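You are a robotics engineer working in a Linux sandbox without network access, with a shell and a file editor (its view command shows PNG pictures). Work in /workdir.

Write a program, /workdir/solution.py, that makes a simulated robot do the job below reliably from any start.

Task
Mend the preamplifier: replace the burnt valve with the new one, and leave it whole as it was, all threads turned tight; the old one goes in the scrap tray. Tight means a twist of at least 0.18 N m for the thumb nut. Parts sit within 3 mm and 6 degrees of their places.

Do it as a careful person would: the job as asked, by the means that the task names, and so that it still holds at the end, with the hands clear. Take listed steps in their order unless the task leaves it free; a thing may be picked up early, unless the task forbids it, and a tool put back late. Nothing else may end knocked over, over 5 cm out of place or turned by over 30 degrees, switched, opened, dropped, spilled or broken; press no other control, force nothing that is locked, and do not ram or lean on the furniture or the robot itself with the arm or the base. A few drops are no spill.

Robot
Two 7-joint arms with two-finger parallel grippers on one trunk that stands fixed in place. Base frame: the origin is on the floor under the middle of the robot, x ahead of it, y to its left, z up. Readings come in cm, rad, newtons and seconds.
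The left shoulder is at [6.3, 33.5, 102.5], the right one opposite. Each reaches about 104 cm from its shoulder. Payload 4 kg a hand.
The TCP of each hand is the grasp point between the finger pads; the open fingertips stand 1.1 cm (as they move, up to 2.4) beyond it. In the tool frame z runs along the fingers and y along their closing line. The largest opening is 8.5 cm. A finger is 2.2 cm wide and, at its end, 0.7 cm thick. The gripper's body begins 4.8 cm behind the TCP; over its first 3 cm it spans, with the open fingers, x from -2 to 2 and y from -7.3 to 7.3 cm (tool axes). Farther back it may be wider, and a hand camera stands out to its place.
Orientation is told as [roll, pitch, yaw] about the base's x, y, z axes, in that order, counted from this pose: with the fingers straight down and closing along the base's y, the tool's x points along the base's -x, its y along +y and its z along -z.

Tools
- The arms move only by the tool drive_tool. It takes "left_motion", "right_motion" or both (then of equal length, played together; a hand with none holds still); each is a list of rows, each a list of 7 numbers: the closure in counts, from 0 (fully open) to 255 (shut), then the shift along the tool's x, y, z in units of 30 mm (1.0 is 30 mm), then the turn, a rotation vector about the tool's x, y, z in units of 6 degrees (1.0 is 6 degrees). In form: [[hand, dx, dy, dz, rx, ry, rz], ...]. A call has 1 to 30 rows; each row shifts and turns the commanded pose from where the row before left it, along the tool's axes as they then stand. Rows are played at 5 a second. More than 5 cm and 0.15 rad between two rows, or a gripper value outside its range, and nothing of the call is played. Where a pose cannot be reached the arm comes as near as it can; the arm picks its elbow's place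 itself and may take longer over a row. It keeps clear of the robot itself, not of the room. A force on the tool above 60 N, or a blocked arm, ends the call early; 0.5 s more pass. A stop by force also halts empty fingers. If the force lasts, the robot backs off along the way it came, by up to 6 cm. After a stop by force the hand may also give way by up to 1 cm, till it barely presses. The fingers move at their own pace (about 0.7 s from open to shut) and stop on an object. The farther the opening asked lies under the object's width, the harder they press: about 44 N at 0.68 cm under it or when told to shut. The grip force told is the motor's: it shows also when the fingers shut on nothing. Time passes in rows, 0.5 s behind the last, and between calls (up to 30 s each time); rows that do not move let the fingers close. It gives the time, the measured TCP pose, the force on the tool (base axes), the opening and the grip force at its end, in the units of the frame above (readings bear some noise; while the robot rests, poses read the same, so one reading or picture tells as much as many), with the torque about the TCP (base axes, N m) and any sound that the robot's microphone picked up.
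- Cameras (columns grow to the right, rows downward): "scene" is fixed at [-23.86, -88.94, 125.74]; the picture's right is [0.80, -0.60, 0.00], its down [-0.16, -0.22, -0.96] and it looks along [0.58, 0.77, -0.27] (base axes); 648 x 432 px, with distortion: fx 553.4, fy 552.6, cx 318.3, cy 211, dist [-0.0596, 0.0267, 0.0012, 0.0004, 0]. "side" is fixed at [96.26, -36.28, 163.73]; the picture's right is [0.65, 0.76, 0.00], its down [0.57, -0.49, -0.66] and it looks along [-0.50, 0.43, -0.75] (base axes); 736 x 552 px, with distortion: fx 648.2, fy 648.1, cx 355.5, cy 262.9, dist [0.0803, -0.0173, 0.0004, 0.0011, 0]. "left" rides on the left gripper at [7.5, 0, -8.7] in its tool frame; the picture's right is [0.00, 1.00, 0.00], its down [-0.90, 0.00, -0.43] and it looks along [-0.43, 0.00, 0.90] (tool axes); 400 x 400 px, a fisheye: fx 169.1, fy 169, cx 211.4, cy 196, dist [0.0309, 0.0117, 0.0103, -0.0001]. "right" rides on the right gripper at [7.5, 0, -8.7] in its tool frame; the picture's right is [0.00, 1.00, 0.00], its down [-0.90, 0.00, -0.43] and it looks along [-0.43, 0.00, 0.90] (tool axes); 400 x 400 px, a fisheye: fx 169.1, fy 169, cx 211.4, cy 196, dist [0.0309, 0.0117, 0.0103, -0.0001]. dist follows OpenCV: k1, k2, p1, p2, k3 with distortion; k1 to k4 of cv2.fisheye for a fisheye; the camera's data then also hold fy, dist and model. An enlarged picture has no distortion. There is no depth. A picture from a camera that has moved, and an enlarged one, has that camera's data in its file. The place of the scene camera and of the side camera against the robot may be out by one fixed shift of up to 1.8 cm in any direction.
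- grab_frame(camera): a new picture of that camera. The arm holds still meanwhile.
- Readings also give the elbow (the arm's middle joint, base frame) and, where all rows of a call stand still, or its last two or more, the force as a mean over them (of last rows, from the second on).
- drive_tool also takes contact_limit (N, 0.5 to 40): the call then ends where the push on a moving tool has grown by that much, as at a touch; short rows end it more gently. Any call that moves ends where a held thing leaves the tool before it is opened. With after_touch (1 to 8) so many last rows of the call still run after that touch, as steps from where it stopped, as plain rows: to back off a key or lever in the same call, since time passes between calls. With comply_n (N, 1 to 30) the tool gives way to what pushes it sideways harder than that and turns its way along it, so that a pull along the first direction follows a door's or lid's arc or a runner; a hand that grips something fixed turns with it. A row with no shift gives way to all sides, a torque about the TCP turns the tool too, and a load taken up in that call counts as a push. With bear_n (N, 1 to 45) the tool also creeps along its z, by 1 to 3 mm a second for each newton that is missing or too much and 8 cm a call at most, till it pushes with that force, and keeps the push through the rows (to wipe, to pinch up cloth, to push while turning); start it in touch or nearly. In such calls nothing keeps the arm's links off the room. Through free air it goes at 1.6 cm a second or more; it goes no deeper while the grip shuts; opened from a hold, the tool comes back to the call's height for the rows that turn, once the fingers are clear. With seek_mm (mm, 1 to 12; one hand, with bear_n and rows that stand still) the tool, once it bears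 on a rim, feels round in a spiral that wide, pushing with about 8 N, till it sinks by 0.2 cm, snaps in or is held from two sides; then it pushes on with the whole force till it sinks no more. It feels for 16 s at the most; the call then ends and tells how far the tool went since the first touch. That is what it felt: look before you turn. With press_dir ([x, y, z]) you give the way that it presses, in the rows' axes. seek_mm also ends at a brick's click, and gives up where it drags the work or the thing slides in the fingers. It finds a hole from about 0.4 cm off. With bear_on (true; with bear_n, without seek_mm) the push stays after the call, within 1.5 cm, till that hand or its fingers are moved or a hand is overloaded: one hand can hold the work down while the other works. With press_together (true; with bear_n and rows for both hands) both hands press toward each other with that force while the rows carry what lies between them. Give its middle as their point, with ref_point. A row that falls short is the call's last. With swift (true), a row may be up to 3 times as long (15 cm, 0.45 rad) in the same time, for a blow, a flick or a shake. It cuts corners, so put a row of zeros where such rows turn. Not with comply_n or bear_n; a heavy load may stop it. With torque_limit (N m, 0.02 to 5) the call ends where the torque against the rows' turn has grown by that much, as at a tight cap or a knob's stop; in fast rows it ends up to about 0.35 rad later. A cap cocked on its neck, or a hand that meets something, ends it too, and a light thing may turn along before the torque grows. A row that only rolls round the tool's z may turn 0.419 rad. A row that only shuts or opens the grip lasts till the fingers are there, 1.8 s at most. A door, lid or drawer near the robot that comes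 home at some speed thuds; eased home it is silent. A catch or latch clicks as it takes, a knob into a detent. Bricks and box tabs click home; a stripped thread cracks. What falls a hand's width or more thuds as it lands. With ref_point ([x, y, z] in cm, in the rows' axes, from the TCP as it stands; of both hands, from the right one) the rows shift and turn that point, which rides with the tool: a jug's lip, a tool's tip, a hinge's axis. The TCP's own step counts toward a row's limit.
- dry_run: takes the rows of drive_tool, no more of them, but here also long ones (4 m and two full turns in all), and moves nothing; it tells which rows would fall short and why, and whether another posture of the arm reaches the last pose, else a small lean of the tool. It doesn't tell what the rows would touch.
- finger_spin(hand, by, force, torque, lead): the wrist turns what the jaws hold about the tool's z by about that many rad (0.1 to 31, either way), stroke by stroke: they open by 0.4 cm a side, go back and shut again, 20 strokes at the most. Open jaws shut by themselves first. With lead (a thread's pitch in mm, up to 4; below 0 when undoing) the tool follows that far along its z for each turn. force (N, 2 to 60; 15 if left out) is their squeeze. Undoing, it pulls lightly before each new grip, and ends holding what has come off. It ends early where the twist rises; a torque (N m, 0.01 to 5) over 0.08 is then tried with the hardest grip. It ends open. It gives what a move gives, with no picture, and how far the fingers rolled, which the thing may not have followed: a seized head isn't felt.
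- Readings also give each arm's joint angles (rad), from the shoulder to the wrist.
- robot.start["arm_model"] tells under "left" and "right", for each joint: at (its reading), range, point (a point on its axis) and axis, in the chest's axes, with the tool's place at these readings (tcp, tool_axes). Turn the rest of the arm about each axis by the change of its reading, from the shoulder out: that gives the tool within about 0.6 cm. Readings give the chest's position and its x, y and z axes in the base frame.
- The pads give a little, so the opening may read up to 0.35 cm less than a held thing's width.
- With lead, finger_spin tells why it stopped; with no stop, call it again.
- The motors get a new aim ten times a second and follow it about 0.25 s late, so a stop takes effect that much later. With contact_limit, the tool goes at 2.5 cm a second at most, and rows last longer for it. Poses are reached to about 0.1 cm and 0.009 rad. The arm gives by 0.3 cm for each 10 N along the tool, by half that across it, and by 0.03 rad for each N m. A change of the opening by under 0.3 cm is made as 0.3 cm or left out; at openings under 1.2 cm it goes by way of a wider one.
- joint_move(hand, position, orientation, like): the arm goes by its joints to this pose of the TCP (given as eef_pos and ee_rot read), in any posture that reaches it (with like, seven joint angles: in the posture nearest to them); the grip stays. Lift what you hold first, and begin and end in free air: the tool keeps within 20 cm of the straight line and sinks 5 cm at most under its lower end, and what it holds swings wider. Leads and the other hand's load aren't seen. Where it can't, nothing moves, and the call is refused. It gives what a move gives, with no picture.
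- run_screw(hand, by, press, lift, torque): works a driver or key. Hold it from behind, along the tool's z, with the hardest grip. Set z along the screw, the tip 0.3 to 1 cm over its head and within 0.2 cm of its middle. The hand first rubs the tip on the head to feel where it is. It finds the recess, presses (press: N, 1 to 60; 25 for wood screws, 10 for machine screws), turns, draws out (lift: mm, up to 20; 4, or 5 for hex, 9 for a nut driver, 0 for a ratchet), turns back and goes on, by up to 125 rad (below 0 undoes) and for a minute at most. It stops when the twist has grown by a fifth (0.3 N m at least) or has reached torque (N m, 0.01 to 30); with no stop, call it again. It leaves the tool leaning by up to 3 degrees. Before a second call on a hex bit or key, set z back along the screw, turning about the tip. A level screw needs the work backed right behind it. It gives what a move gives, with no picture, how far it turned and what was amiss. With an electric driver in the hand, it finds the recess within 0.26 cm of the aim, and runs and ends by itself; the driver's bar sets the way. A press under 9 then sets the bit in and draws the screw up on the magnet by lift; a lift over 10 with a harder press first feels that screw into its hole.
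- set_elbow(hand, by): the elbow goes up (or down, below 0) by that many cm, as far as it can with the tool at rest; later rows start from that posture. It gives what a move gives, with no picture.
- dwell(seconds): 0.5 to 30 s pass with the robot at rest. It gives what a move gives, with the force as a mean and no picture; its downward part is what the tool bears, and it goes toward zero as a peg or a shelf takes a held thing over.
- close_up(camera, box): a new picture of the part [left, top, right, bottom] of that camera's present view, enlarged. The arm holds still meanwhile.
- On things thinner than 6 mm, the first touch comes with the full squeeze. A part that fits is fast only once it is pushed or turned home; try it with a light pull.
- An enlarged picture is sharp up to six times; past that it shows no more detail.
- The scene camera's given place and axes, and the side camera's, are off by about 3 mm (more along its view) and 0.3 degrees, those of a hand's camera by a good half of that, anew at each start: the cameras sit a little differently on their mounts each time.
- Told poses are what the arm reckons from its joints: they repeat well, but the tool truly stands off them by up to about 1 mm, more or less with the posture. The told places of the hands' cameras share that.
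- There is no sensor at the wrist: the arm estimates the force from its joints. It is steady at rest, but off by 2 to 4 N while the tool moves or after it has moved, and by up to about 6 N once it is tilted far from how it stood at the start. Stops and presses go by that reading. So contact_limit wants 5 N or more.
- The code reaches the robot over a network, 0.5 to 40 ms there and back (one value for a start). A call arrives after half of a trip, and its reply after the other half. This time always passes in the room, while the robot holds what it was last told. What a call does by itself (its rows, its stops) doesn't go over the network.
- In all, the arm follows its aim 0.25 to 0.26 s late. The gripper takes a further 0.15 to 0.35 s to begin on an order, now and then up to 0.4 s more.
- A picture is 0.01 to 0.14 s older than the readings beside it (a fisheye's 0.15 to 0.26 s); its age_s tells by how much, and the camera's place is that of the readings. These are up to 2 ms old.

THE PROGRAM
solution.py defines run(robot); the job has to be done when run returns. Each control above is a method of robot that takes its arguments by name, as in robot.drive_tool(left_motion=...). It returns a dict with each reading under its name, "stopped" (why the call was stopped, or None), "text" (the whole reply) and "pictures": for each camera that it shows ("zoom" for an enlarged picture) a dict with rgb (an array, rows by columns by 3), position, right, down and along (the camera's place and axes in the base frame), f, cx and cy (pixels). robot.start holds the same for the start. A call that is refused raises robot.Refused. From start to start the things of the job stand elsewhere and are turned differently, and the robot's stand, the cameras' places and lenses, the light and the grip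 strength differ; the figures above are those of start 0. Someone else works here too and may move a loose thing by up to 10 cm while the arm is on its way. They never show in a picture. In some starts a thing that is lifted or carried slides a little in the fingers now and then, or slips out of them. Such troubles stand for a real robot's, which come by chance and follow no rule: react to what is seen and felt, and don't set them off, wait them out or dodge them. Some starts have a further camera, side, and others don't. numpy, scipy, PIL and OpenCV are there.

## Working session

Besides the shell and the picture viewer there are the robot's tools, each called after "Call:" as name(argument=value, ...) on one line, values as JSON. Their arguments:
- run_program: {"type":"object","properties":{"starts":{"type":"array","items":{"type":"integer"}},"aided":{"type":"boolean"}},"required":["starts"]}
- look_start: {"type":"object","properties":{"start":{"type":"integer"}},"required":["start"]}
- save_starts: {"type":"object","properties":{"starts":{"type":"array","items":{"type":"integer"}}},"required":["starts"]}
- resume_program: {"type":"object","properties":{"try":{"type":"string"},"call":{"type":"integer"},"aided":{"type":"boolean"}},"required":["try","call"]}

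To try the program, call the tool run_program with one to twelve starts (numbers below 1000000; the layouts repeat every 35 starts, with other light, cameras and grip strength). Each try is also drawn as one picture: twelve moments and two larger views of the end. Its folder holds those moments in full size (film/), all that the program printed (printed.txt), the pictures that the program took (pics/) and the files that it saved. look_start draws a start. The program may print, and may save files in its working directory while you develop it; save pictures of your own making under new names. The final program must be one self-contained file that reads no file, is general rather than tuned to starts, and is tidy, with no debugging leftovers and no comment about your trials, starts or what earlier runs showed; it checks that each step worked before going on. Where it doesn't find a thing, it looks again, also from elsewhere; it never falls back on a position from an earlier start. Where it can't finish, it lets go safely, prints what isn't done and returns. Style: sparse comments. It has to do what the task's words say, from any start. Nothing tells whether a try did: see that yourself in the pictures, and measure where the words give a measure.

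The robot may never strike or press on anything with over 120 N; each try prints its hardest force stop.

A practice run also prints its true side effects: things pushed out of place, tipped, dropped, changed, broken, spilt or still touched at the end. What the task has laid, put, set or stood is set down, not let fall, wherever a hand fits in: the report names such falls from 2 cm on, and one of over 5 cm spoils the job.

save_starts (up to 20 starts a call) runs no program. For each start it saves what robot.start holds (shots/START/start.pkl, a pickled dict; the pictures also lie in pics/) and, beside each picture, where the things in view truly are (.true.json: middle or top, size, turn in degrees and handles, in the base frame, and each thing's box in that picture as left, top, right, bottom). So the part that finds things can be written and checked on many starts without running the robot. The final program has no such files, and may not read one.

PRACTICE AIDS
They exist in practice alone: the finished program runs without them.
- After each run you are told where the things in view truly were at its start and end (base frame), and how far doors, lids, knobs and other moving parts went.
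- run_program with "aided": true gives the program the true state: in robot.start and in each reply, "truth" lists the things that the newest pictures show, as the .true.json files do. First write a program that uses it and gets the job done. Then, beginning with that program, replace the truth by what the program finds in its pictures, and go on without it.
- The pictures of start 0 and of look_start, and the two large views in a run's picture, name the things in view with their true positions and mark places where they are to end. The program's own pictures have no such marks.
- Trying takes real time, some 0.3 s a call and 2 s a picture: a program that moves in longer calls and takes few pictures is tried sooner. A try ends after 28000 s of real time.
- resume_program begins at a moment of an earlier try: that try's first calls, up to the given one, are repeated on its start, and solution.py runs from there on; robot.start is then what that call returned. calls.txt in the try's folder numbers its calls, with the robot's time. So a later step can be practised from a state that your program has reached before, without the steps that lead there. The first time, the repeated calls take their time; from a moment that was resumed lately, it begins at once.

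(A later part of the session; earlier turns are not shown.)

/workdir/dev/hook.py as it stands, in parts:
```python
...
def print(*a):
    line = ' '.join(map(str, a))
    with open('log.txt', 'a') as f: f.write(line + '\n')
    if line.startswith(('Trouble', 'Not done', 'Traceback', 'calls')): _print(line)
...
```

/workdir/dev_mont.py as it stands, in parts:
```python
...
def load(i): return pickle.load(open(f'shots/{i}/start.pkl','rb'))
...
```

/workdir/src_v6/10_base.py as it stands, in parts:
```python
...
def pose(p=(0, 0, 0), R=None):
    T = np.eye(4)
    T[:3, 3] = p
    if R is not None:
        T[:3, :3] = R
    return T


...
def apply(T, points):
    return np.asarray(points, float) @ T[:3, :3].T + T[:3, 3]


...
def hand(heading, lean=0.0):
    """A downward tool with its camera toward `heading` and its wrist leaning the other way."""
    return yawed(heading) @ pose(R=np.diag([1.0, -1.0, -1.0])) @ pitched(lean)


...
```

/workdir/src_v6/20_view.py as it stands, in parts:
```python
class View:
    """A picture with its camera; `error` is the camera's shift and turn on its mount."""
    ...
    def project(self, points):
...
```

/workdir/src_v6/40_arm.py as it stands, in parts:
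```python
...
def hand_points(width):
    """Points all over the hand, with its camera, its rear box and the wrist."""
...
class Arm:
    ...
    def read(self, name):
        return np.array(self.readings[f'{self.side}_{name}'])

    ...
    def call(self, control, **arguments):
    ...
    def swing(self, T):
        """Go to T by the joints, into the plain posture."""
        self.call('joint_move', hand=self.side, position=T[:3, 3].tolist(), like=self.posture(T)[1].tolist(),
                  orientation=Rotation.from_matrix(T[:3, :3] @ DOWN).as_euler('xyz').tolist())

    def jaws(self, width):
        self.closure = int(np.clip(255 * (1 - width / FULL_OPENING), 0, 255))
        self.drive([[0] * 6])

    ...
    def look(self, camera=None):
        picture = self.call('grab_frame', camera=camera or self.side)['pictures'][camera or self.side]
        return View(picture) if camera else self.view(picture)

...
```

View /workdir/dev/v.png

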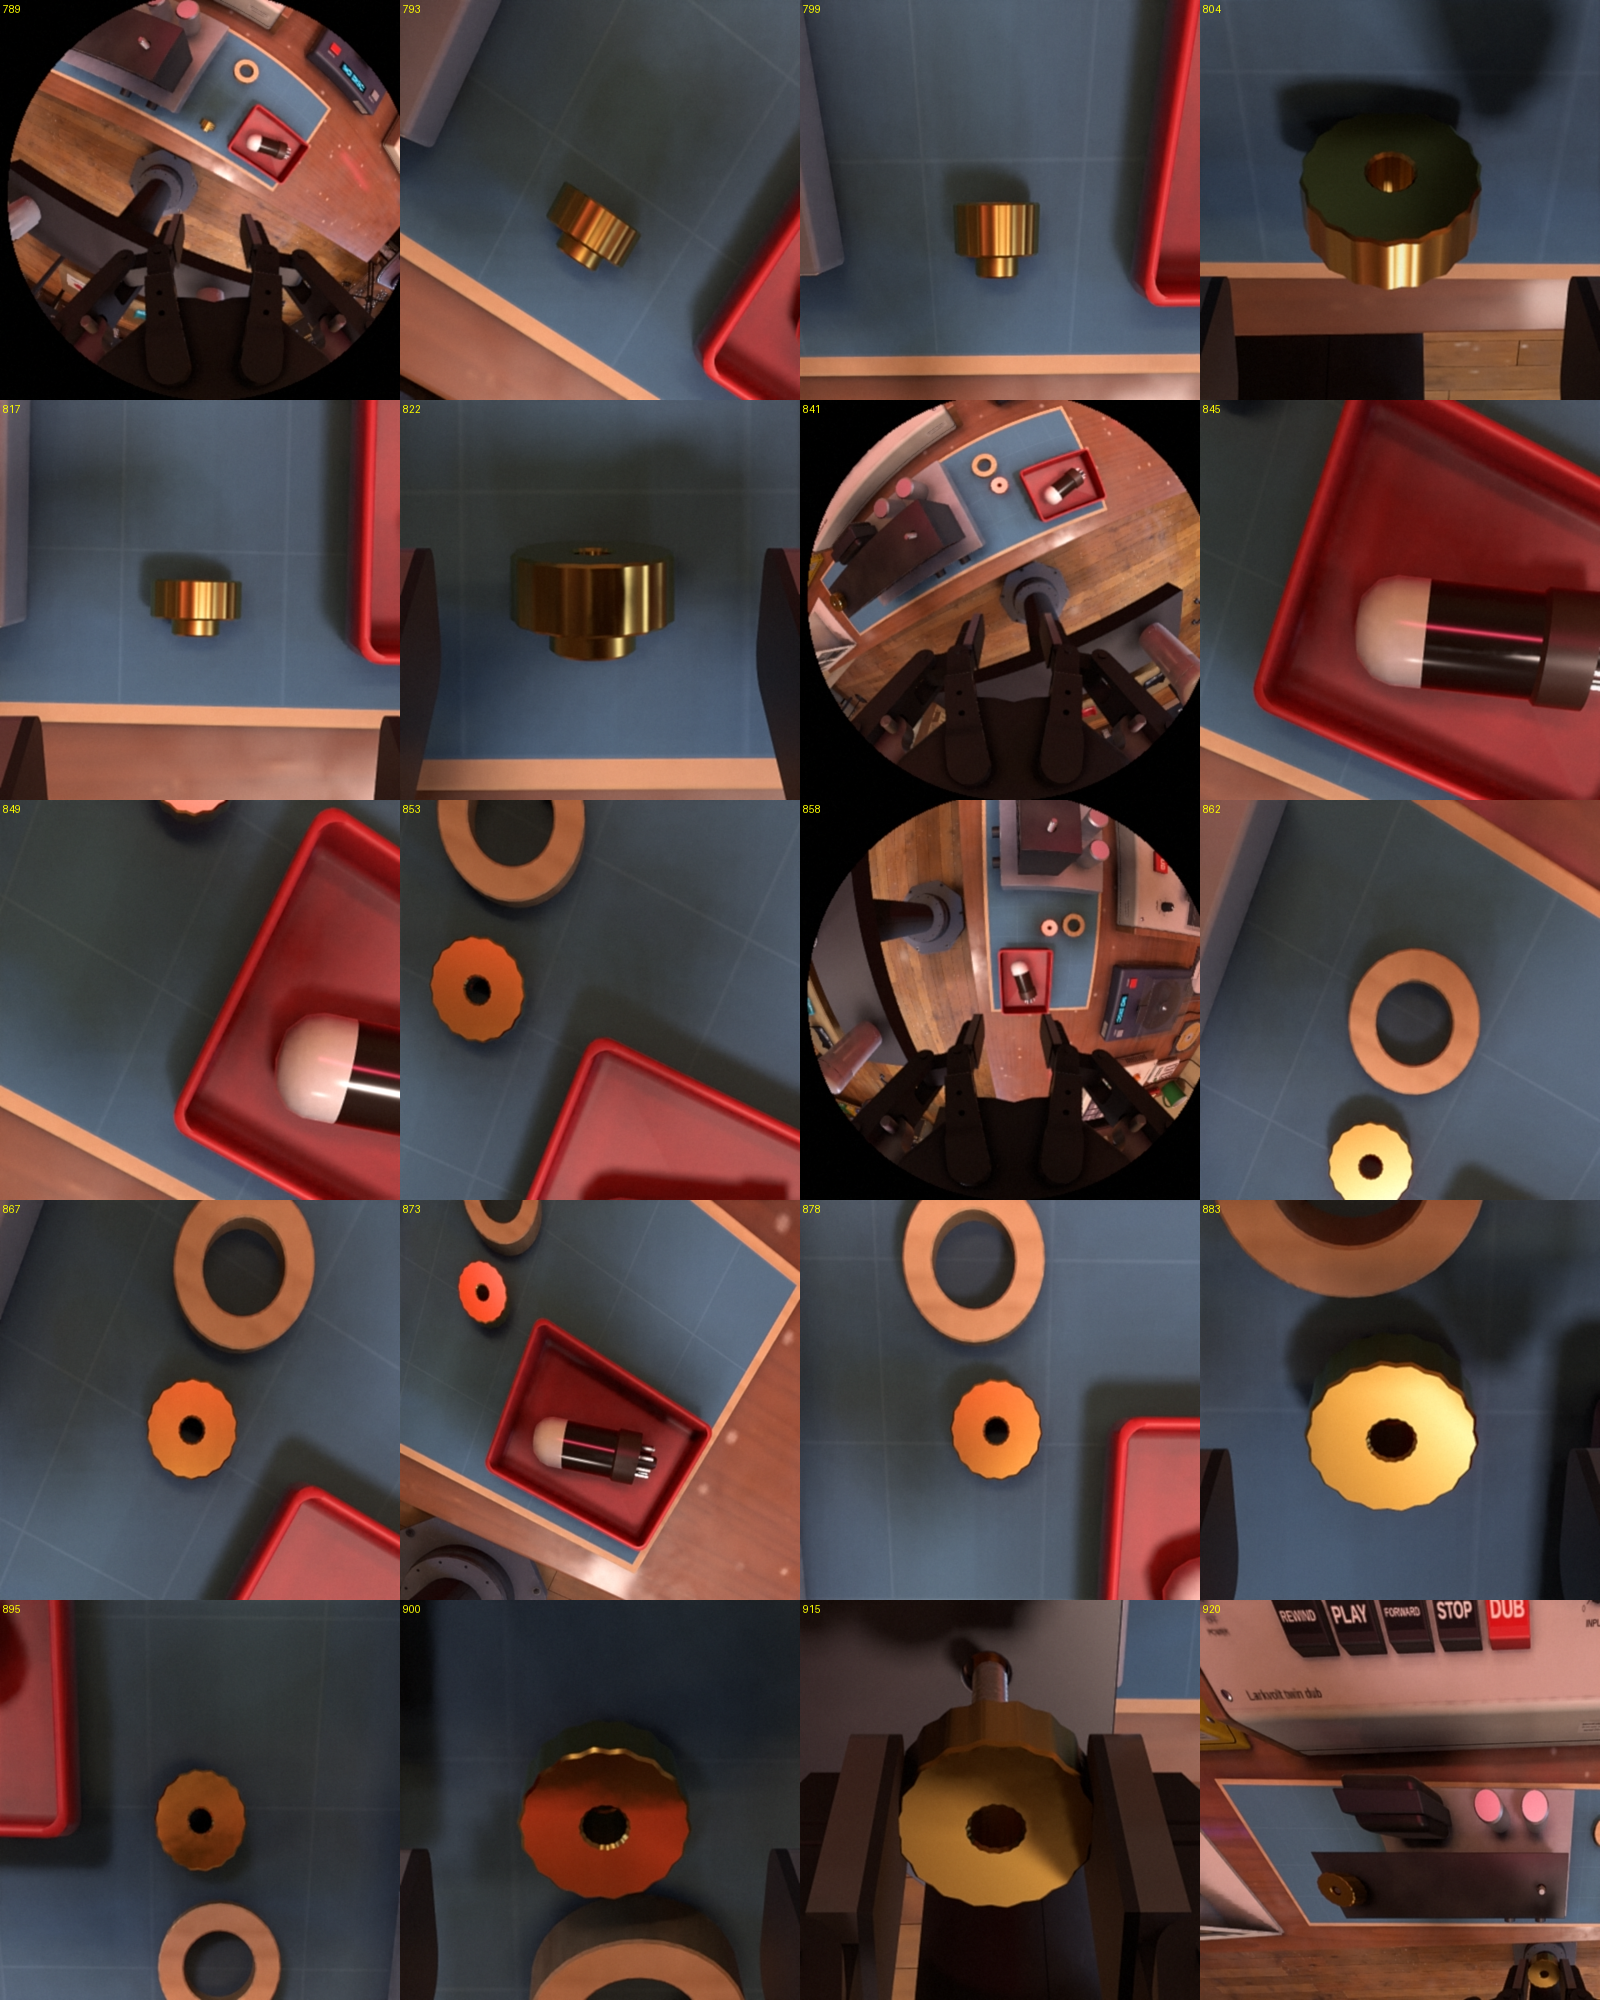

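```bash
cd /workdir && cat src/10_base.py src/20_view.py; cat runs/043_start774/pics/730_zoom.json | head -50; ls dev; cat dev/hook.py
```

```text
"""Replace the preamplifier's burnt valve. Lengths are in cm, angles in rad, poses are 4x4 matrices."""
import functools
import itertools

import cv2
import numpy as np
from scipy.ndimage import maximum_filter
from scipy.optimize import least_squares
from scipy.spatial.transform import Rotation

# The amplifier's frame lies on the mat midway between the studs: x to the right, y away from the robot.
# A part's frame lies at the middle of its top.
STUD_X, SOCKET_X, BOARD_Y = 8.2, (-4.5, 0.0, 4.5), 1.9
DECK_TOP, SOCKET_TOP, VALVE_TOP, BAR_TOP, CAGE_TOP, STUD_TOP, NUT_TOP = 4.0, 5.3, 12.0, 12.5, 12.95, 14.4, 14.55
PITCH, THREAD, TIGHT = 0.1, 0.6, 0.5
UPPER_ARM, FOREARM, HAND_LENGTH, FULL_OPENING = 42.1, 31.45, 30.95, 8.53

CAMERA_AXES = ('right', 'down', 'along')
HEADINGS = np.radians(np.arange(0, 360, 30))
LEANS = (0, 0.1, -0.1, 0.2, -0.2, 0.3, -0.3, 0.4)
UP = np.array([0.0, 0.0, 1.0])
DOWN = np.diag([-1.0, 1.0, -1.0])


class Trouble(Exception):
    """A step did not work."""


def turn(vector):
    return cv2.Rodrigues(np.asarray(vector, float))[0]


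def turn_of(R):
    return Rotation.from_matrix(R).as_rotvec()


def pose(p=(0, 0, 0), R=None):
    T = np.eye(4)
    T[:3, 3] = p
    if R is not None:
        T[:3, :3] = R
    return T


def shift(x=0.0, y=0.0, z=0.0):
    return pose((x, y, z))


def yawed(angle):
    return pose(R=turn(UP * angle))


def pitched(angle):
    return pose(R=turn((0, angle, 0)))


def rolled(angle):
    return pose(R=turn((angle, 0, 0)))


def yaw_of(T):
    return np.arctan2(T[1, 0] - T[0, 1], T[0, 0] + T[1, 1])


def apply(T, points):
    return np.asarray(points, float) @ T[:3, :3].T + T[:3, 3]


def gap(A, B):
    """Distance and angle between two poses."""
    return np.linalg.norm(A[:3, 3] - B[:3, 3]), np.linalg.norm(turn_of(A[:3, :3].T @ B[:3, :3]))


def lifted(T, height):
    return shift(z=height) @ T


def at_height(T, other):
    return lifted(T, (other - T)[2, 3])


def level(T):
    return pose(T[:3, 3]) @ yawed(yaw_of(T))


def hand(heading, lean=0.0):
    """A downward tool with its camera toward `heading` and its wrist leaning the other way."""
    return yawed(heading) @ pose(R=np.diag([1.0, -1.0, -1.0])) @ pitched(lean)


def block(xs, ys, zs):
    return np.array(list(itertools.product(xs, ys, zs)), float)


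inv = np.linalg.inv


class View:
    """A picture with its camera; `error` is the camera's shift and turn on its mount."""

    def __init__(self, picture, error=np.zeros(6), cover=()):
        self.picture, self.rgb, self.cover = picture, picture['rgb'], list(cover)
        axes = np.array([picture[k] for k in CAMERA_AXES], float)
        self.eye = picture['position'] + error[:3] @ axes
        self.axes = turn(error[3:]) @ axes
        self.tensors, self.clear = {}, None

    def project(self, points):
        pic = self.picture
        d = (points - self.eye) @ self.axes.T
        side = np.hypot(d[..., 0], d[..., 1]) + 1e-9
        if pic.get('model') == 'fisheye':
            angle = np.arctan2(side, d[..., 2])
            radius = angle * np.polyval([*pic['dist'][::-1], 1], np.minimum(angle, 1.4) ** 2)
        else:
            radius = side / np.maximum(d[..., 2], 1e-3)
            if 'dist' in pic:
                radius = radius * np.polyval([*pic['dist'][1::-1], 1], np.minimum(radius, 1.5) ** 2)
        return d[..., :2] * (radius / side)[..., None] * (pic['f'], pic.get('fy', pic['f'])) + (pic['cx'], pic['cy'])

    @staticmethod
    def sample(image, pixels):
        return cv2.remap(image, pixels.astype(np.float32), None, cv2.INTER_LINEAR)

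    def mask(self):
        """1 where the picture shows the room, 0 where the hand is in the way."""
        if self.clear is None:
            self.clear = np.ones(self.rgb.shape[:2], np.float32)
            for corners in self.cover:
                hull = cv2.convexHull(np.clip(self.project(corners), -2e4, 2e4).astype(np.int32))
                cv2.fillConvexPoly(self.clear, hull, 0)
        return self.clear

    def colours(self, points):
        """Colours at an (n, m, 3) array of points, and whether these are in sight."""
        pixels = self.project(points)
        return self.sample(self.rgb.astype(np.float32), pixels), self.sample(self.mask(), pixels) > 0.9

    def edge_strength(self, pixels, along, blur):
        """Contrast of edges that run in the given directions at the given pixels."""
        if blur not in self.tensors:
            r, g, b = np.log(cv2.GaussianBlur(self.rgb.astype(np.float32), (0, 0), blur) + 20).transpose(2, 0, 1)
            channels = np.dstack([(r + g + b) / 3, 0.8 * (r - b), 0.8 * (r - g)])
            gx, gy = (cv2.Scharr(channels, -1, *d, scale=2.5 * blur / 32) for d in ((1, 0), (0, 1)))
            tensor = np.dstack([(gx * gx).sum(2), (gx * gy).sum(2), (gy * gy).sum(2)])
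            self.tensors[blur] = tensor * self.mask()[..., None]
        xx, xy, yy = self.sample(self.tensors[blur], pixels).transpose(2, 0, 1)
        tx, ty = (along / (np.linalg.norm(along, axis=-1, keepdims=True) + 1e-9)).transpose(2, 0, 1)
        lengthwise = np.maximum(xx * tx * tx + 2 * xy * tx * ty + yy * ty * ty, 0)
        return np.maximum(np.sqrt(np.maximum(xx + yy - lengthwise, 0)) - np.sqrt(lengthwise), 0)


def blueness(rgb):
    r, g, b = np.moveaxis(rgb, -1, 0)
    return np.clip((np.minimum(g, b) - r) / (g + 15) / 0.08, 0, 1) * (b < 1.7 * g)


def redness(rgb):
    r, g, b = np.moveaxis(rgb, -1, 0)
    return np.clip(((r - np.maximum(g, b)) / (r + 15) - 0.5) / 0.12, 0, 1) * (g < 1.3 * b + 5)


def streaks(rgb):
    """How much more orange than their surroundings narrow stripes are."""
    r, g, b = np.log(cv2.GaussianBlur(rgb.astype(np.float32), (0, 0), 1) + 8).transpose(2, 0, 1)
    orange = np.clip(np.minimum(r - g, g - b), 0.2, 0.7)
    stripes = cv2.morphologyEx(orange, cv2.MORPH_TOPHAT, cv2.getStructuringElement(cv2.MORPH_ELLIPSE, (41, 41)))
    return cv2.GaussianBlur(np.minimum(stripes, 0.25), (0, 0), 2.5)


def spottiness(rgb, radius):
    """How much a spot differs from its surroundings on nearly all sides, the more the yellower it is."""
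    r, g, b = np.log(cv2.GaussianBlur(rgb, (0, 0), radius / 4) + 20).transpose(2, 0, 1)
    colour = np.dstack([(r + g + b) / 6, r - b, r - g])
    ways = np.round(radius * np.column_stack([np.cos(HEADINGS), np.sin(HEADINGS)])).astype(int)
    contrasts = [np.linalg.norm(colour - np.roll(colour, way, (0, 1)), axis=2) for way in ways]
    return np.sort(contrasts, axis=0)[1] * (r > b) * np.clip((g - b) / 0.45, 0.3, 1)


def plane(frame, xs, ys, z=0.0):
    return apply(frame, np.stack([*np.meshgrid(xs, ys), np.full((len(ys), len(xs)), z)], -1))

{"position": [61.7, -8.83, 87.64], "right": [-0.0452, -0.999, -0.0004], "down": [-0.6641, 0.0297, 0.747], "along": [-0.7463, 0.034, -0.6648], "f": 981.7, "cx": 199.1, "cy": 172.2, "age_s": 0.181}arm.py
base0.py
drops.py
e1.py
ed.py
ev.py
exp0.py
exp1.py
hook.py
kin.py
lg.py
lib.py
mont.py
moves.py
nutcases.pkl
nutres.pkl
pr.py
rect.py
sheet.py
slips.py
spotcases.pkl
t1.py
t10.py
t11.py
t12.py
t13.py
t14.py
t15.py
t16.py
t17.py
t18.py
t19.py
t2.py
t20.py
t21.py
t22.py
t23.py
t24.py
t25.py
t26.py
t27.py
t28.py
t3.py
t30.py
t31.py
t32.pkl
t32.py
t4.py
t5.py
t6.py
t7.py
t8.py
t9.py
tr.py
v.png
v1.png


# ---- development only ----
import pickle as _pk, os as _os, traceback as _tb, time as _time
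_REPLAY = None
_LIMIT = 9e99
_FAULTS = {}
_log, _sheet, _G = [], [], {'truth': None, 'n': 0, 'job': None}
_print = print
def print(*a):
    line = ' '.join(map(str, a))
    with open('log.txt', 'a') as f: f.write(line + '\n')
    if line.startswith(('Trouble', 'Not done', 'Traceback', 'calls')): _print(line)
def _show(T): return '%s y%.2f t%.1f,%.1f' % (np.round(T[:3, 3], 2).tolist(), np.degrees(yaw_of(T)), *np.degrees(T[:2, 2]))
def _pack(r):
    r = dict(r)
    if r.get('pictures'): r['pictures'] = {k: {**p, 'rgb': cv2.imencode('.png', p['rgb'])[1]} for k, p in r['pictures'].items()}
    return r
def _unpack(r):
    r = dict(r)
    if r.get('pictures'): r['pictures'] = {k: {**p, 'rgb': cv2.imdecode(p['rgb'], 1)} for k, p in r['pictures'].items()}
    return r
class _Rec:
    def __init__(s, robot):
        s.robot, s.Refused, s.old = robot, robot.Refused, []
        s.start = robot.start
        if _REPLAY:
            s.old = _pk.load(open(_REPLAY[0], 'rb'))[:_REPLAY[1] + 1]; s.start = _unpack(s.old[0][2])
        _log.append(('start', {}, _pack(s.start))); _G['truth'] = s.start.get('truth')
    def fault(s, name, k):
        """Open the fingers on the way, now and then, to practise the recovery."""
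        job = _G['job']; arm = job and job.arm
        if not (_FAULTS and name == 'drive_tool' and arm and arm.load) or len(k) > 1: return
        key = [a for a in _FAULTS if a in arm.load.name]; rows = k[arm.side + '_motion']
        rng = _G.setdefault('rng', np.random.default_rng(int(1000 * abs(s.start['left_eef_pos'][0] + 7 * s.start['right_eef_pos'][1])) + _FAULTS.get('seed', 0)))
        if not key or len(rows) < 4 or _G.get(arm.load.name, 0) >= _FAULTS[key[0]][1] or rng.random() > _FAULTS[key[0]][0] * len(rows) / 20: return
        _G[arm.load.name] = _G.get(arm.load.name, 0) + 1; i = int(rng.integers(1, len(rows)))
        wide = int(255 * (1 - arm.load.opening / FULL_OPENING))
        s.robot.drive_tool(**{arm.side + '_motion': rows[:i] + [[wide, *row[1:]] for row in rows[i:i + 3]]})
        r = s.robot.drive_tool(**{arm.side + '_motion': [[255] + [0] * 6] * 3})
        print('Trouble INJECTED', arm.load.name, 'at', np.round(apply(inv(job.amp), r[arm.side + '_eef_pos']), 1))
        return {**r, 'stopped': 'injected drop'}
    def __getattr__(s, name):
        def call(**k):
            n = _G['n'] = len(_log)
            if _time.time() > _LIMIT: raise SystemError('dev time limit')
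            if n < len(s.old):
                if s.old[n][0] != name: print('!! replay differs', n, name, s.old[n][0])
                r = _unpack(s.old[n][2])
            else:
                r = s.fault(name, k) or getattr(s.robot, name)(**k)
            _log.append((name, k, _pack(r)))
            if r.get('truth'): _G['truth'] = r['truth']
            h = k.get('hand') or ('left' if 'left_motion' in k else 'right' if 'right_motion' in k else None)
            if h:
                o = {a: b for a, b in k.items() if a in ('contact_limit', 'bear_n', 'seek_mm', 'by')}
                print('   #%d %s %s n%d %s p%s w%.2f F%s q%s' % (n, h[0], name[:5], len(k.get(h + '_motion', [])), o or '', r[h + '_eef_pos'], r[h + '_gripper_width'], r[h + '_force'], np.round(r[h + '_joint angles'], 1).tolist()),
                      *['%s=%s' % (a, r[a]) for a in ('stopped', 'heard', 'fingers rolled') if r.get(a)])
            return r
        return call
_matches = matches
def matches(v, outline, T, span, slack=None, count=4):
    m = _matches(v, outline, T, span, slack, count)
    import sys
    who = sys._getframe(1).f_code.co_name; F, share = m[0]
    if who == 'sightings':
        fr = sys._getframe(2)
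        while fr.f_code.co_name.startswith('<'): fr = fr.f_back
        who = fr.f_code.co_name + ':' + fr.f_back.f_code.co_name
    job = _G['job']; P = F @ job.arm.load.in_hand if who == 'sight_load' else F
    near = ''
    ts = [t for t in (_G['truth'] or []) if 'foot_top_z' in t]
    if who in ('fit_amplifier', 'sight_target'):
        ts = [t for t in ts if t['name'] == 'preamplifier chassis']
        if ts:
            A = shift(*ts[0]['centre'][:2], ts[0]['foot_top_z'][0]) @ yawed(np.radians(ts[0]['yaw'])) @ shift(y=-1.9)
            near = 'inA ' + _show(inv(A) @ P)
    elif ts:
        t = min(ts, key=lambda t: np.linalg.norm(np.r_[t['centre'][:2], t['foot_top_z'][1]] - P[:3, 3]))
        near = '%s err%s tilt%s' % (t['name'], np.round(P[:3, 3] - np.r_[t['centre'][:2], t['foot_top_z'][1]], 2).tolist(), t['tilt'])
    print('  fit #%d %s %s share %s moved %s | %s' % (_G['n'], who, _show(P), [round(float(s), 2) for _, s in m[:3]], _show(inv(T) @ F), near))
    im = v.rgb[..., ::-1].copy(); mk = v.mask(); im[mk < .5] = im[mk < .5] // 2 + np.uint8((60, 0, 60))
    for p in trace(v, outline, F)[0]:
        if np.abs(p).max() < 5000: cv2.circle(im, (int(p[0] * 16), int(p[1] * 16)), 12, (0, 255, 0), -1, cv2.LINE_AA, 4)
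    cv2.putText(im, '%d %s %.2f' % (_G['n'], who, share), (3, 16), 0, .6, (0, 255, 255), 1)
    cv2.imwrite('fit_%04d%s.jpg' % (_G['n'], ('_%d' % len(_sheet)) * who.endswith('hunt')), im, [cv2.IMWRITE_JPEG_QUALITY, 92])
    _sheet.append(dict(n=_G['n'], who=who, error=job.arm.error if job.arm else None, cover=v.cover, T=T, F=F, P=P, share=share, span=span, slack=slack,
                       load=job.arm and job.arm.load and job.arm.load.name, in_hand=job.arm and job.arm.load and job.arm.load.in_hand, tool=job.arm and job.arm.pose))
    return m
_init = Bench.__init__
def _i(self, robot): _G['job'] = self; _init(self, robot)
Bench.__init__ = _i
_cal = Bench.calibrate
def _c(self, arm): _cal(self, arm); print('  CAL', arm.side, np.round(arm.error[:3], 3), np.round(arm.error[3:], 4), _show(self.amp))
Bench.calibrate = _c
_loc = Bench.locate
def _l(self, arm, part, grip):
    b = part.pose; r = _loc(self, arm, part, grip)
    ts = [t for t in (_G['truth'] or []) if 'foot_top_z' in t]; e = ''
    if ts:
        t = min(ts, key=lambda t: np.linalg.norm(np.r_[t['centre'][:2], t['foot_top_z'][1]] - part.pose[:3, 3]))
        e = '%s err%s' % (t['name'], np.round(part.pose[:3, 3] - np.r_[t['centre'][:2], t['foot_top_z'][1]], 2).tolist())
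    print('  LOC #%d' % _G['n'], part.name, r, _show(part.pose), 'by', np.round((part.pose - b)[:3, 3], 2).tolist(), e); return r
Bench.locate = _l
_bs = Bench.bar_sightings
def _b(self, bar, middle):
    n0 = len(_log); got = False
    for T in _bs(self, bar, middle):
        ts = [t for t in (_G['truth'] or []) if t['name'] == 'clamp bar']; got = True
        print('  BAR #%d' % _G['n'], _show(inv(self.amp) @ T @ shift(z=-0.4)), 'pitch %.0f' % np.degrees(np.arcsin(T[2, 0])), ts and (np.round(apply(inv(self.amp), ts[0]['centre']), 1).tolist(), ts[0]['tilt']))
        yield T
    ts = [t for t in (_G['truth'] or []) if t['name'] == 'clamp bar']
    print('  BAR none', n0, ts and (np.round(apply(inv(self.amp), ts[0]['centre']), 1).tolist(), ts[0]['tilt']))
Bench.bar_sightings = _b
_cs = Bench.cage_sightings
def _cg(self, cage, middle):
    r = _cs(self, cage, middle); ts = [t for t in (_G['truth'] or []) if t['name'] == 'valve cage']
    print('Trouble CAGE #%d' % _G['n'], [(_show(inv(self.amp) @ T @ shift(z=-4.475))) for T in r], ts and (np.round(apply(inv(self.amp), ts[0]['centre']), 1).tolist(), ts[0]['tilt']))
    return r
Bench.cage_sightings = _cg
_look = Arm.look
def _lk(self, camera=None):
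    v = _look(self, camera); _sheet.append(dict(n=_G['n'], who='look', error=self.error, cover=v.cover)); return v
Arm.look = _lk
_steps = Job.steps
def _s(self):
    rng = np.random.default_rng(int(1000 * abs(self.arms[0].readings['left_eef_pos'][0])) + _FAULTS.get('seed', 0))
    def wrong(part):
        if rng.random() < _FAULTS.get('move', 0):
            a, d = rng.uniform(0, 2 * np.pi), rng.uniform(3, 10)
            part.pose = shift(d * np.cos(a), d * np.sin(a)) @ part.pose
            print('Trouble MOVED', part.name, np.round(apply(inv(self.amp), part.pose[:3, 3]), 1))
    for st in _steps(self):
        if 'move' in _FAULTS:
            if st[0].startswith('put back'): yield 'move', wrong, st[2]
            if st[0].startswith('plug'): yield 'move', wrong, self.new
            if st[0].endswith('tray'): yield 'move', wrong, self.tray
        yield st
        if st[0] == 'take off the cage' and 'cageloop' in _FAULTS:
            for _ in range(_FAULTS['cageloop']):
                yield 'loop on', self.refit, self.cage
                yield 'loop off', self.put_aside, self.cage
            return
        if st[0] == 'take off the clamp bar':
            for _ in range(_FAULTS.get('loop', 0)):
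                yield 'loop on', self.refit, self.bar
                yield 'loop off', self.put_aside, self.bar
Job.steps = _s
_run = run
def run(robot):
    t = _time.time(); rec = _Rec(robot)
    if any(np.allclose(robot.start['pictures']['left']['position'], p, atol=0.02) for p in _FAULTS.get('skip', ())): _FAULTS.clear()
    try: _run(rec)
    except Exception: print(_tb.format_exc())
    _pk.dump(_log, open('log.pkl', 'wb')); _pk.dump(_sheet, open('fits.pkl', 'wb'))
    print('calls', len(_log), 'real', round(_time.time() - t), 'began', _time.strftime('%H:%M:%S', _time.gmtime(t)))
```

```bash
cd /workdir && cat > dev/t33.py <<'E'
import json, sys, glob
import numpy as np
exec(''.join(open(f).read() for f in sorted(glob.glob('/workdir/src/*.py'))))
def cam(n):
    j = json.load(open(glob.glob('/workdir/runs/043_start774/pics/%d_*.json' % n)[0]))
    return j
for n in (671, 714, 789, 841, 858, 725, 730, 742, 799, 804, 878, 883): 
    j = cam(n); print(n, j['position'], j['along'], j['down'], j['right'])
E
python dev/t33.py; cat start0/pics/000_right.json
```

```text
671 [50.3, -8.4, 105.73] [-0.3802, 0.1971, -0.9037] [-0.8026, 0.4151, 0.4283] [-0.4595, -0.8881, -0.0004]
714 [51.04, -8.31, 105.66] [-0.0216, -0.4285, -0.9033] [-0.0503, -0.9019, 0.429] [0.9985, -0.0547, 0.0021]
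789 [51.15, -8.32, 105.65] [-0.3733, -0.2135, -0.9028] [-0.7889, -0.439, 0.43] [0.4882, -0.8727, 0.0046]
841 [50.86, -8.4, 105.64] [-0.3773, 0.1977, -0.9047] [-0.7997, 0.4231, 0.4259] [-0.4671, -0.8842, 0.0015]
858 [50.99, -8.34, 105.64] [-0.0275, -0.4249, -0.9048] [-0.053, -0.9033, 0.4258] [0.9983, -0.0596, -0.0023]
725 [51.25, -8.39, 100.71] [-0.7496, 0.0347, -0.661] [-0.6606, 0.0246, 0.7503] [-0.0423, -0.9991, -0.0044]
730 [61.7, -8.83, 87.64] [-0.7463, 0.034, -0.6648] [-0.6641, 0.0297, 0.747] [-0.0452, -0.999, -0.0004]
742 [51.22, -8.4, 100.81] [-0.7462, 0.0357, -0.6648] [-0.664, 0.034, 0.747] [-0.0493, -0.9988, 0.0017]
799 [50.93, -8.37, 100.75] [-0.7456, 0.0347, -0.6655] [-0.6649, 0.0278, 0.7464] [-0.0444, -0.999, -0.0023]
804 [61.38, -8.69, 87.57] [-0.7476, 0.0306, -0.6635] [-0.6633, 0.0187, 0.7481] [-0.0353, -0.9994, -0.0063]
878 [56.91, -9.72, 104.06] [-0.4305, 0.0116, -0.9025] [-0.9021, 0.0272, 0.4307] [-0.0296, -0.9996, 0.0012]
883 [64.32, -9.89, 91.34] [-0.4258, 0.0165, -0.9046] [-0.9043, 0.0249, 0.4261] [-0.0295, -0.9996, -0.0042]
{"position": [28.57, -10.39, 124.46], "right": [0.0025, 1.0, 0.0005], "down": [0.903, -0.0025, 0.4297], "along": [0.4297, -0.0006, -0.903], "f": 169.1, "cx": 211.4, "cy": 196.0, "fy": 169.0, "dist": [0.0309, 0.0117, 0.0103, -0.0001], "model": "fisheye", "age_s": 0.211}
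```

```bash
cd /workdir && cat src/10_base.py src/20_view.py src/30_shapes.py src/35_fit.py src/40_arm.py > solution.py && cat >> solution.py <<'E'

import pickle
def run(robot):
    readings = dict(robot.start)
    arm = Arm(robot, readings, 'right')
    eye = np.array(readings['pictures']['scene']['position'])
    out = []
    for extra in (np.pi, np.pi / 2):
        p = np.array([40, -35, 118.0])
        way = eye - p
        T = pose(p) @ hand(np.arctan2(way[1], way[0]) + extra)
        arm.swing(T)
        for w in (8.53, 5.2, 4.4, 3.4, 2.6) if extra > 2 else (4.4,):
            arm.jaws(w)
            v = arm.look('scene')
            c = v.project(apply(arm.pose, (0, 0, -10)))
            box = np.round([*(c - 80), *(c + 80)]).astype(int).tolist()
            pic = arm.call('close_up', camera='scene', box=box)['pictures']['zoom']
            out.append((arm.pose, arm.width, pic))
    pickle.dump(out, open('hand.pkl', 'wb'))
E
```

```text
(no output)
```

Call:
run_program(starts=[0], aided=true)

```text
start 0: the program crashed; ended at 7 s after 5 calls; force stops 0; side effects: none; picture: runs/046_start0/film.png
truly, at the start (base frame, cm): preamplifier chassis middle [56.8, 4.6, 84.1], turned -90.0 degrees; valve cage middle [54.9, 4.6, 85.4], turned -90.0 degrees; valve middle [54.9, 9.1, 85.0], turned -90.0 degrees; valve middle [54.9, 4.6, 85.0], turned -90.0 degrees; valve middle [61.3, -12.9, 80.9], turned -90.0 degrees; thumb nut middle [54.9, 12.8, 90.6], turned -90.0 degrees; thumb nut middle [54.9, -3.6, 90.6], turned -90.0 degrees; burnt valve middle [54.9, 0.1, 85.0], turned -90.0 degrees; scrap tray top [53.3, -22.6, 77.3], turned -90.0 degrees; scrap tray middle [53.3, -22.6, 78.4], turned -90.0 degrees
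truly, at the end (base frame, cm): preamplifier chassis middle [56.8, 4.6, 84.1], turned -90.0 degrees; valve cage middle [54.9, 4.6, 85.4], turned -90.0 degrees; valve middle [54.9, 9.1, 85.0], turned -90.0 degrees; valve middle [54.9, 4.6, 85.0], turned -90.0 degrees; valve middle [61.3, -12.9, 80.9], turned -90.0 degrees; thumb nut middle [54.9, 12.8, 90.6], turned -90.0 degrees; thumb nut middle [54.9, -3.6, 90.6], turned -90.0 degrees; burnt valve middle [54.9, 0.1, 85.0], turned -90.0 degrees; scrap tray top [53.3, -22.6, 77.3], turned -90.0 degrees; scrap tray middle [53.3, -22.6, 78.4], turned -90.0 degrees
Traceback (most recent call last):
  File "solution.py", line 617, in run
    pic = arm.call('close_up', camera='scene', box=box)['pictures']['zoom']
          ~~~~~~~~^^^^^^^^^^^^^^^^^^^^^^^^^^^^^^^^^^^^^
  File "solution.py", line 478, in call
    raise Trouble(f'{control} was refused: {refusal}') from None
<run_path>.Trouble: close_up was refused: -41 is not a number from 0 to 432
```

```bash
cd /workdir && sed -i 's/p = np.array(\[40, -35, 118.0\])/p = np.array([40, -25, 97.0])/; s/c = v.project(apply(arm.pose, (0, 0, -10)))/c = np.clip(v.project(apply(arm.pose, (0, 0, -10))), 81, (560, 350))/' solution.py
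```

```text
(no output)
```

Call:
run_program(starts=[0], aided=true)

```text
start 0: the program ran to its end; ended at 24 s after 26 calls; force stops 0; side effects: none; picture: runs/047_start0/film.png
truly, at the start (base frame, cm): preamplifier chassis middle [56.8, 4.6, 84.1], turned -90.0 degrees; valve cage middle [54.9, 4.6, 85.4], turned -90.0 degrees; valve middle [54.9, 9.1, 85.0], turned -90.0 degrees; valve middle [54.9, 4.6, 85.0], turned -90.0 degrees; valve middle [61.3, -12.9, 80.9], turned -90.0 degrees; thumb nut middle [54.9, 12.8, 90.6], turned -90.0 degrees; thumb nut middle [54.9, -3.6, 90.6], turned -90.0 degrees; burnt valve middle [54.9, 0.1, 85.0], turned -90.0 degrees; scrap tray top [53.3, -22.6, 77.3], turned -90.0 degrees; scrap tray middle [53.3, -22.6, 78.4], turned -90.0 degrees
truly, at the end (base frame, cm): preamplifier chassis middle [56.8, 4.6, 84.1], turned -90.0 degrees; valve cage middle [54.9, 4.6, 85.4], turned -90.0 degrees; valve middle [54.9, 9.1, 85.0], turned -90.0 degrees; valve middle [54.9, 4.6, 85.0], turned -90.0 degrees; valve middle [61.3, -12.9, 80.9], turned -90.0 degrees; thumb nut middle [54.9, 12.8, 90.6], turned -90.0 degrees; thumb nut middle [54.9, -3.6, 90.6], turned -90.0 degrees; burnt valve middle [54.9, 0.1, 85.0], turned -90.0 degrees; scrap tray top [53.3, -22.6, 77.3], turned -90.0 degrees; scrap tray middle [53.3, -22.6, 78.4], turned -90.0 degrees; disc writer write button middle [73.0, -23.7, 80.2], slid to -0.0 (shut 0.0, open 0.2); disc writer verify button middle [73.0, -35.3, 80.2], slid to -0.0 (shut 0.0, open 0.2); preamplifier service board middle [56.8, 4.6, 77.1], turned -90.0 degrees; cassette deck input knob middle [76.0, -9.5, 83.1], turned to 162.0 degrees (shut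 0.0, open 270.0); cassette deck dub button middle [74.5, -2.5, 82.6], slid to -0.0 (shut 0.0, open 0.2)
truly, parts that move: disc writer write button slides from 0 (shut) to 2 (open) mm: -0 at the start, -0 to -0 on the way, -0 at the end; disc writer verify button slides from 0 (shut) to 2 (open) mm: -0 at the start, -0 to -0 on the way, -0 at the end; cassette deck input knob turns from 0 (shut) to 270 (open) degrees: 162 at the start, 162 to 162 on the way, 162 at the end; cassette deck dub button slides from 0 (shut) to 2 (open) mm: -0 at the start, -0 to -0 on the way, -0 at the end
```

```bash
cd /workdir && cat > dev/t34.py <<'E'
import pickle, glob
exec(''.join(open(f).read() for f in sorted(glob.glob('/workdir/src/*.py'))))
out = pickle.load(open('/workdir/runs/047_start0/hand.pkl', 'rb'))
ims = []
for T, w, pic in out:
    v = View(pic); im = cv2.resize(pic['rgb'][..., ::-1], None, fx=1, fy=1).copy()
    S = 640 / im.shape[0]; im = cv2.resize(im, None, fx=S, fy=S, interpolation=cv2.INTER_CUBIC)
    im = (255 * (im / 255.) ** 0.6).astype(np.uint8)
    for p in v.project(apply(T, hand_points(round(w, 1)))) * S:
        cv2.circle(im, (int(p[0]), int(p[1])), 1, (0, 255, 0), -1)
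    cv2.putText(im, '%.2f' % w, (5, 20), 0, .7, (0, 255, 255), 2)
    ims.append(im[:640, :640]); print(im.shape, pic['f'])
cv2.imwrite('/workdir/dev/v.png', np.vstack([np.hstack(ims[:3]), np.hstack(ims[3:])]))
E
python dev/t34.py
```

```text
(640, 951, 3) 1496.6
(640, 951, 3) 1496.6
(640, 951, 3) 1496.6
(640, 951, 3) 1496.6
(640, 951, 3) 1496.6
(640, 951, 3) 1496.6
```

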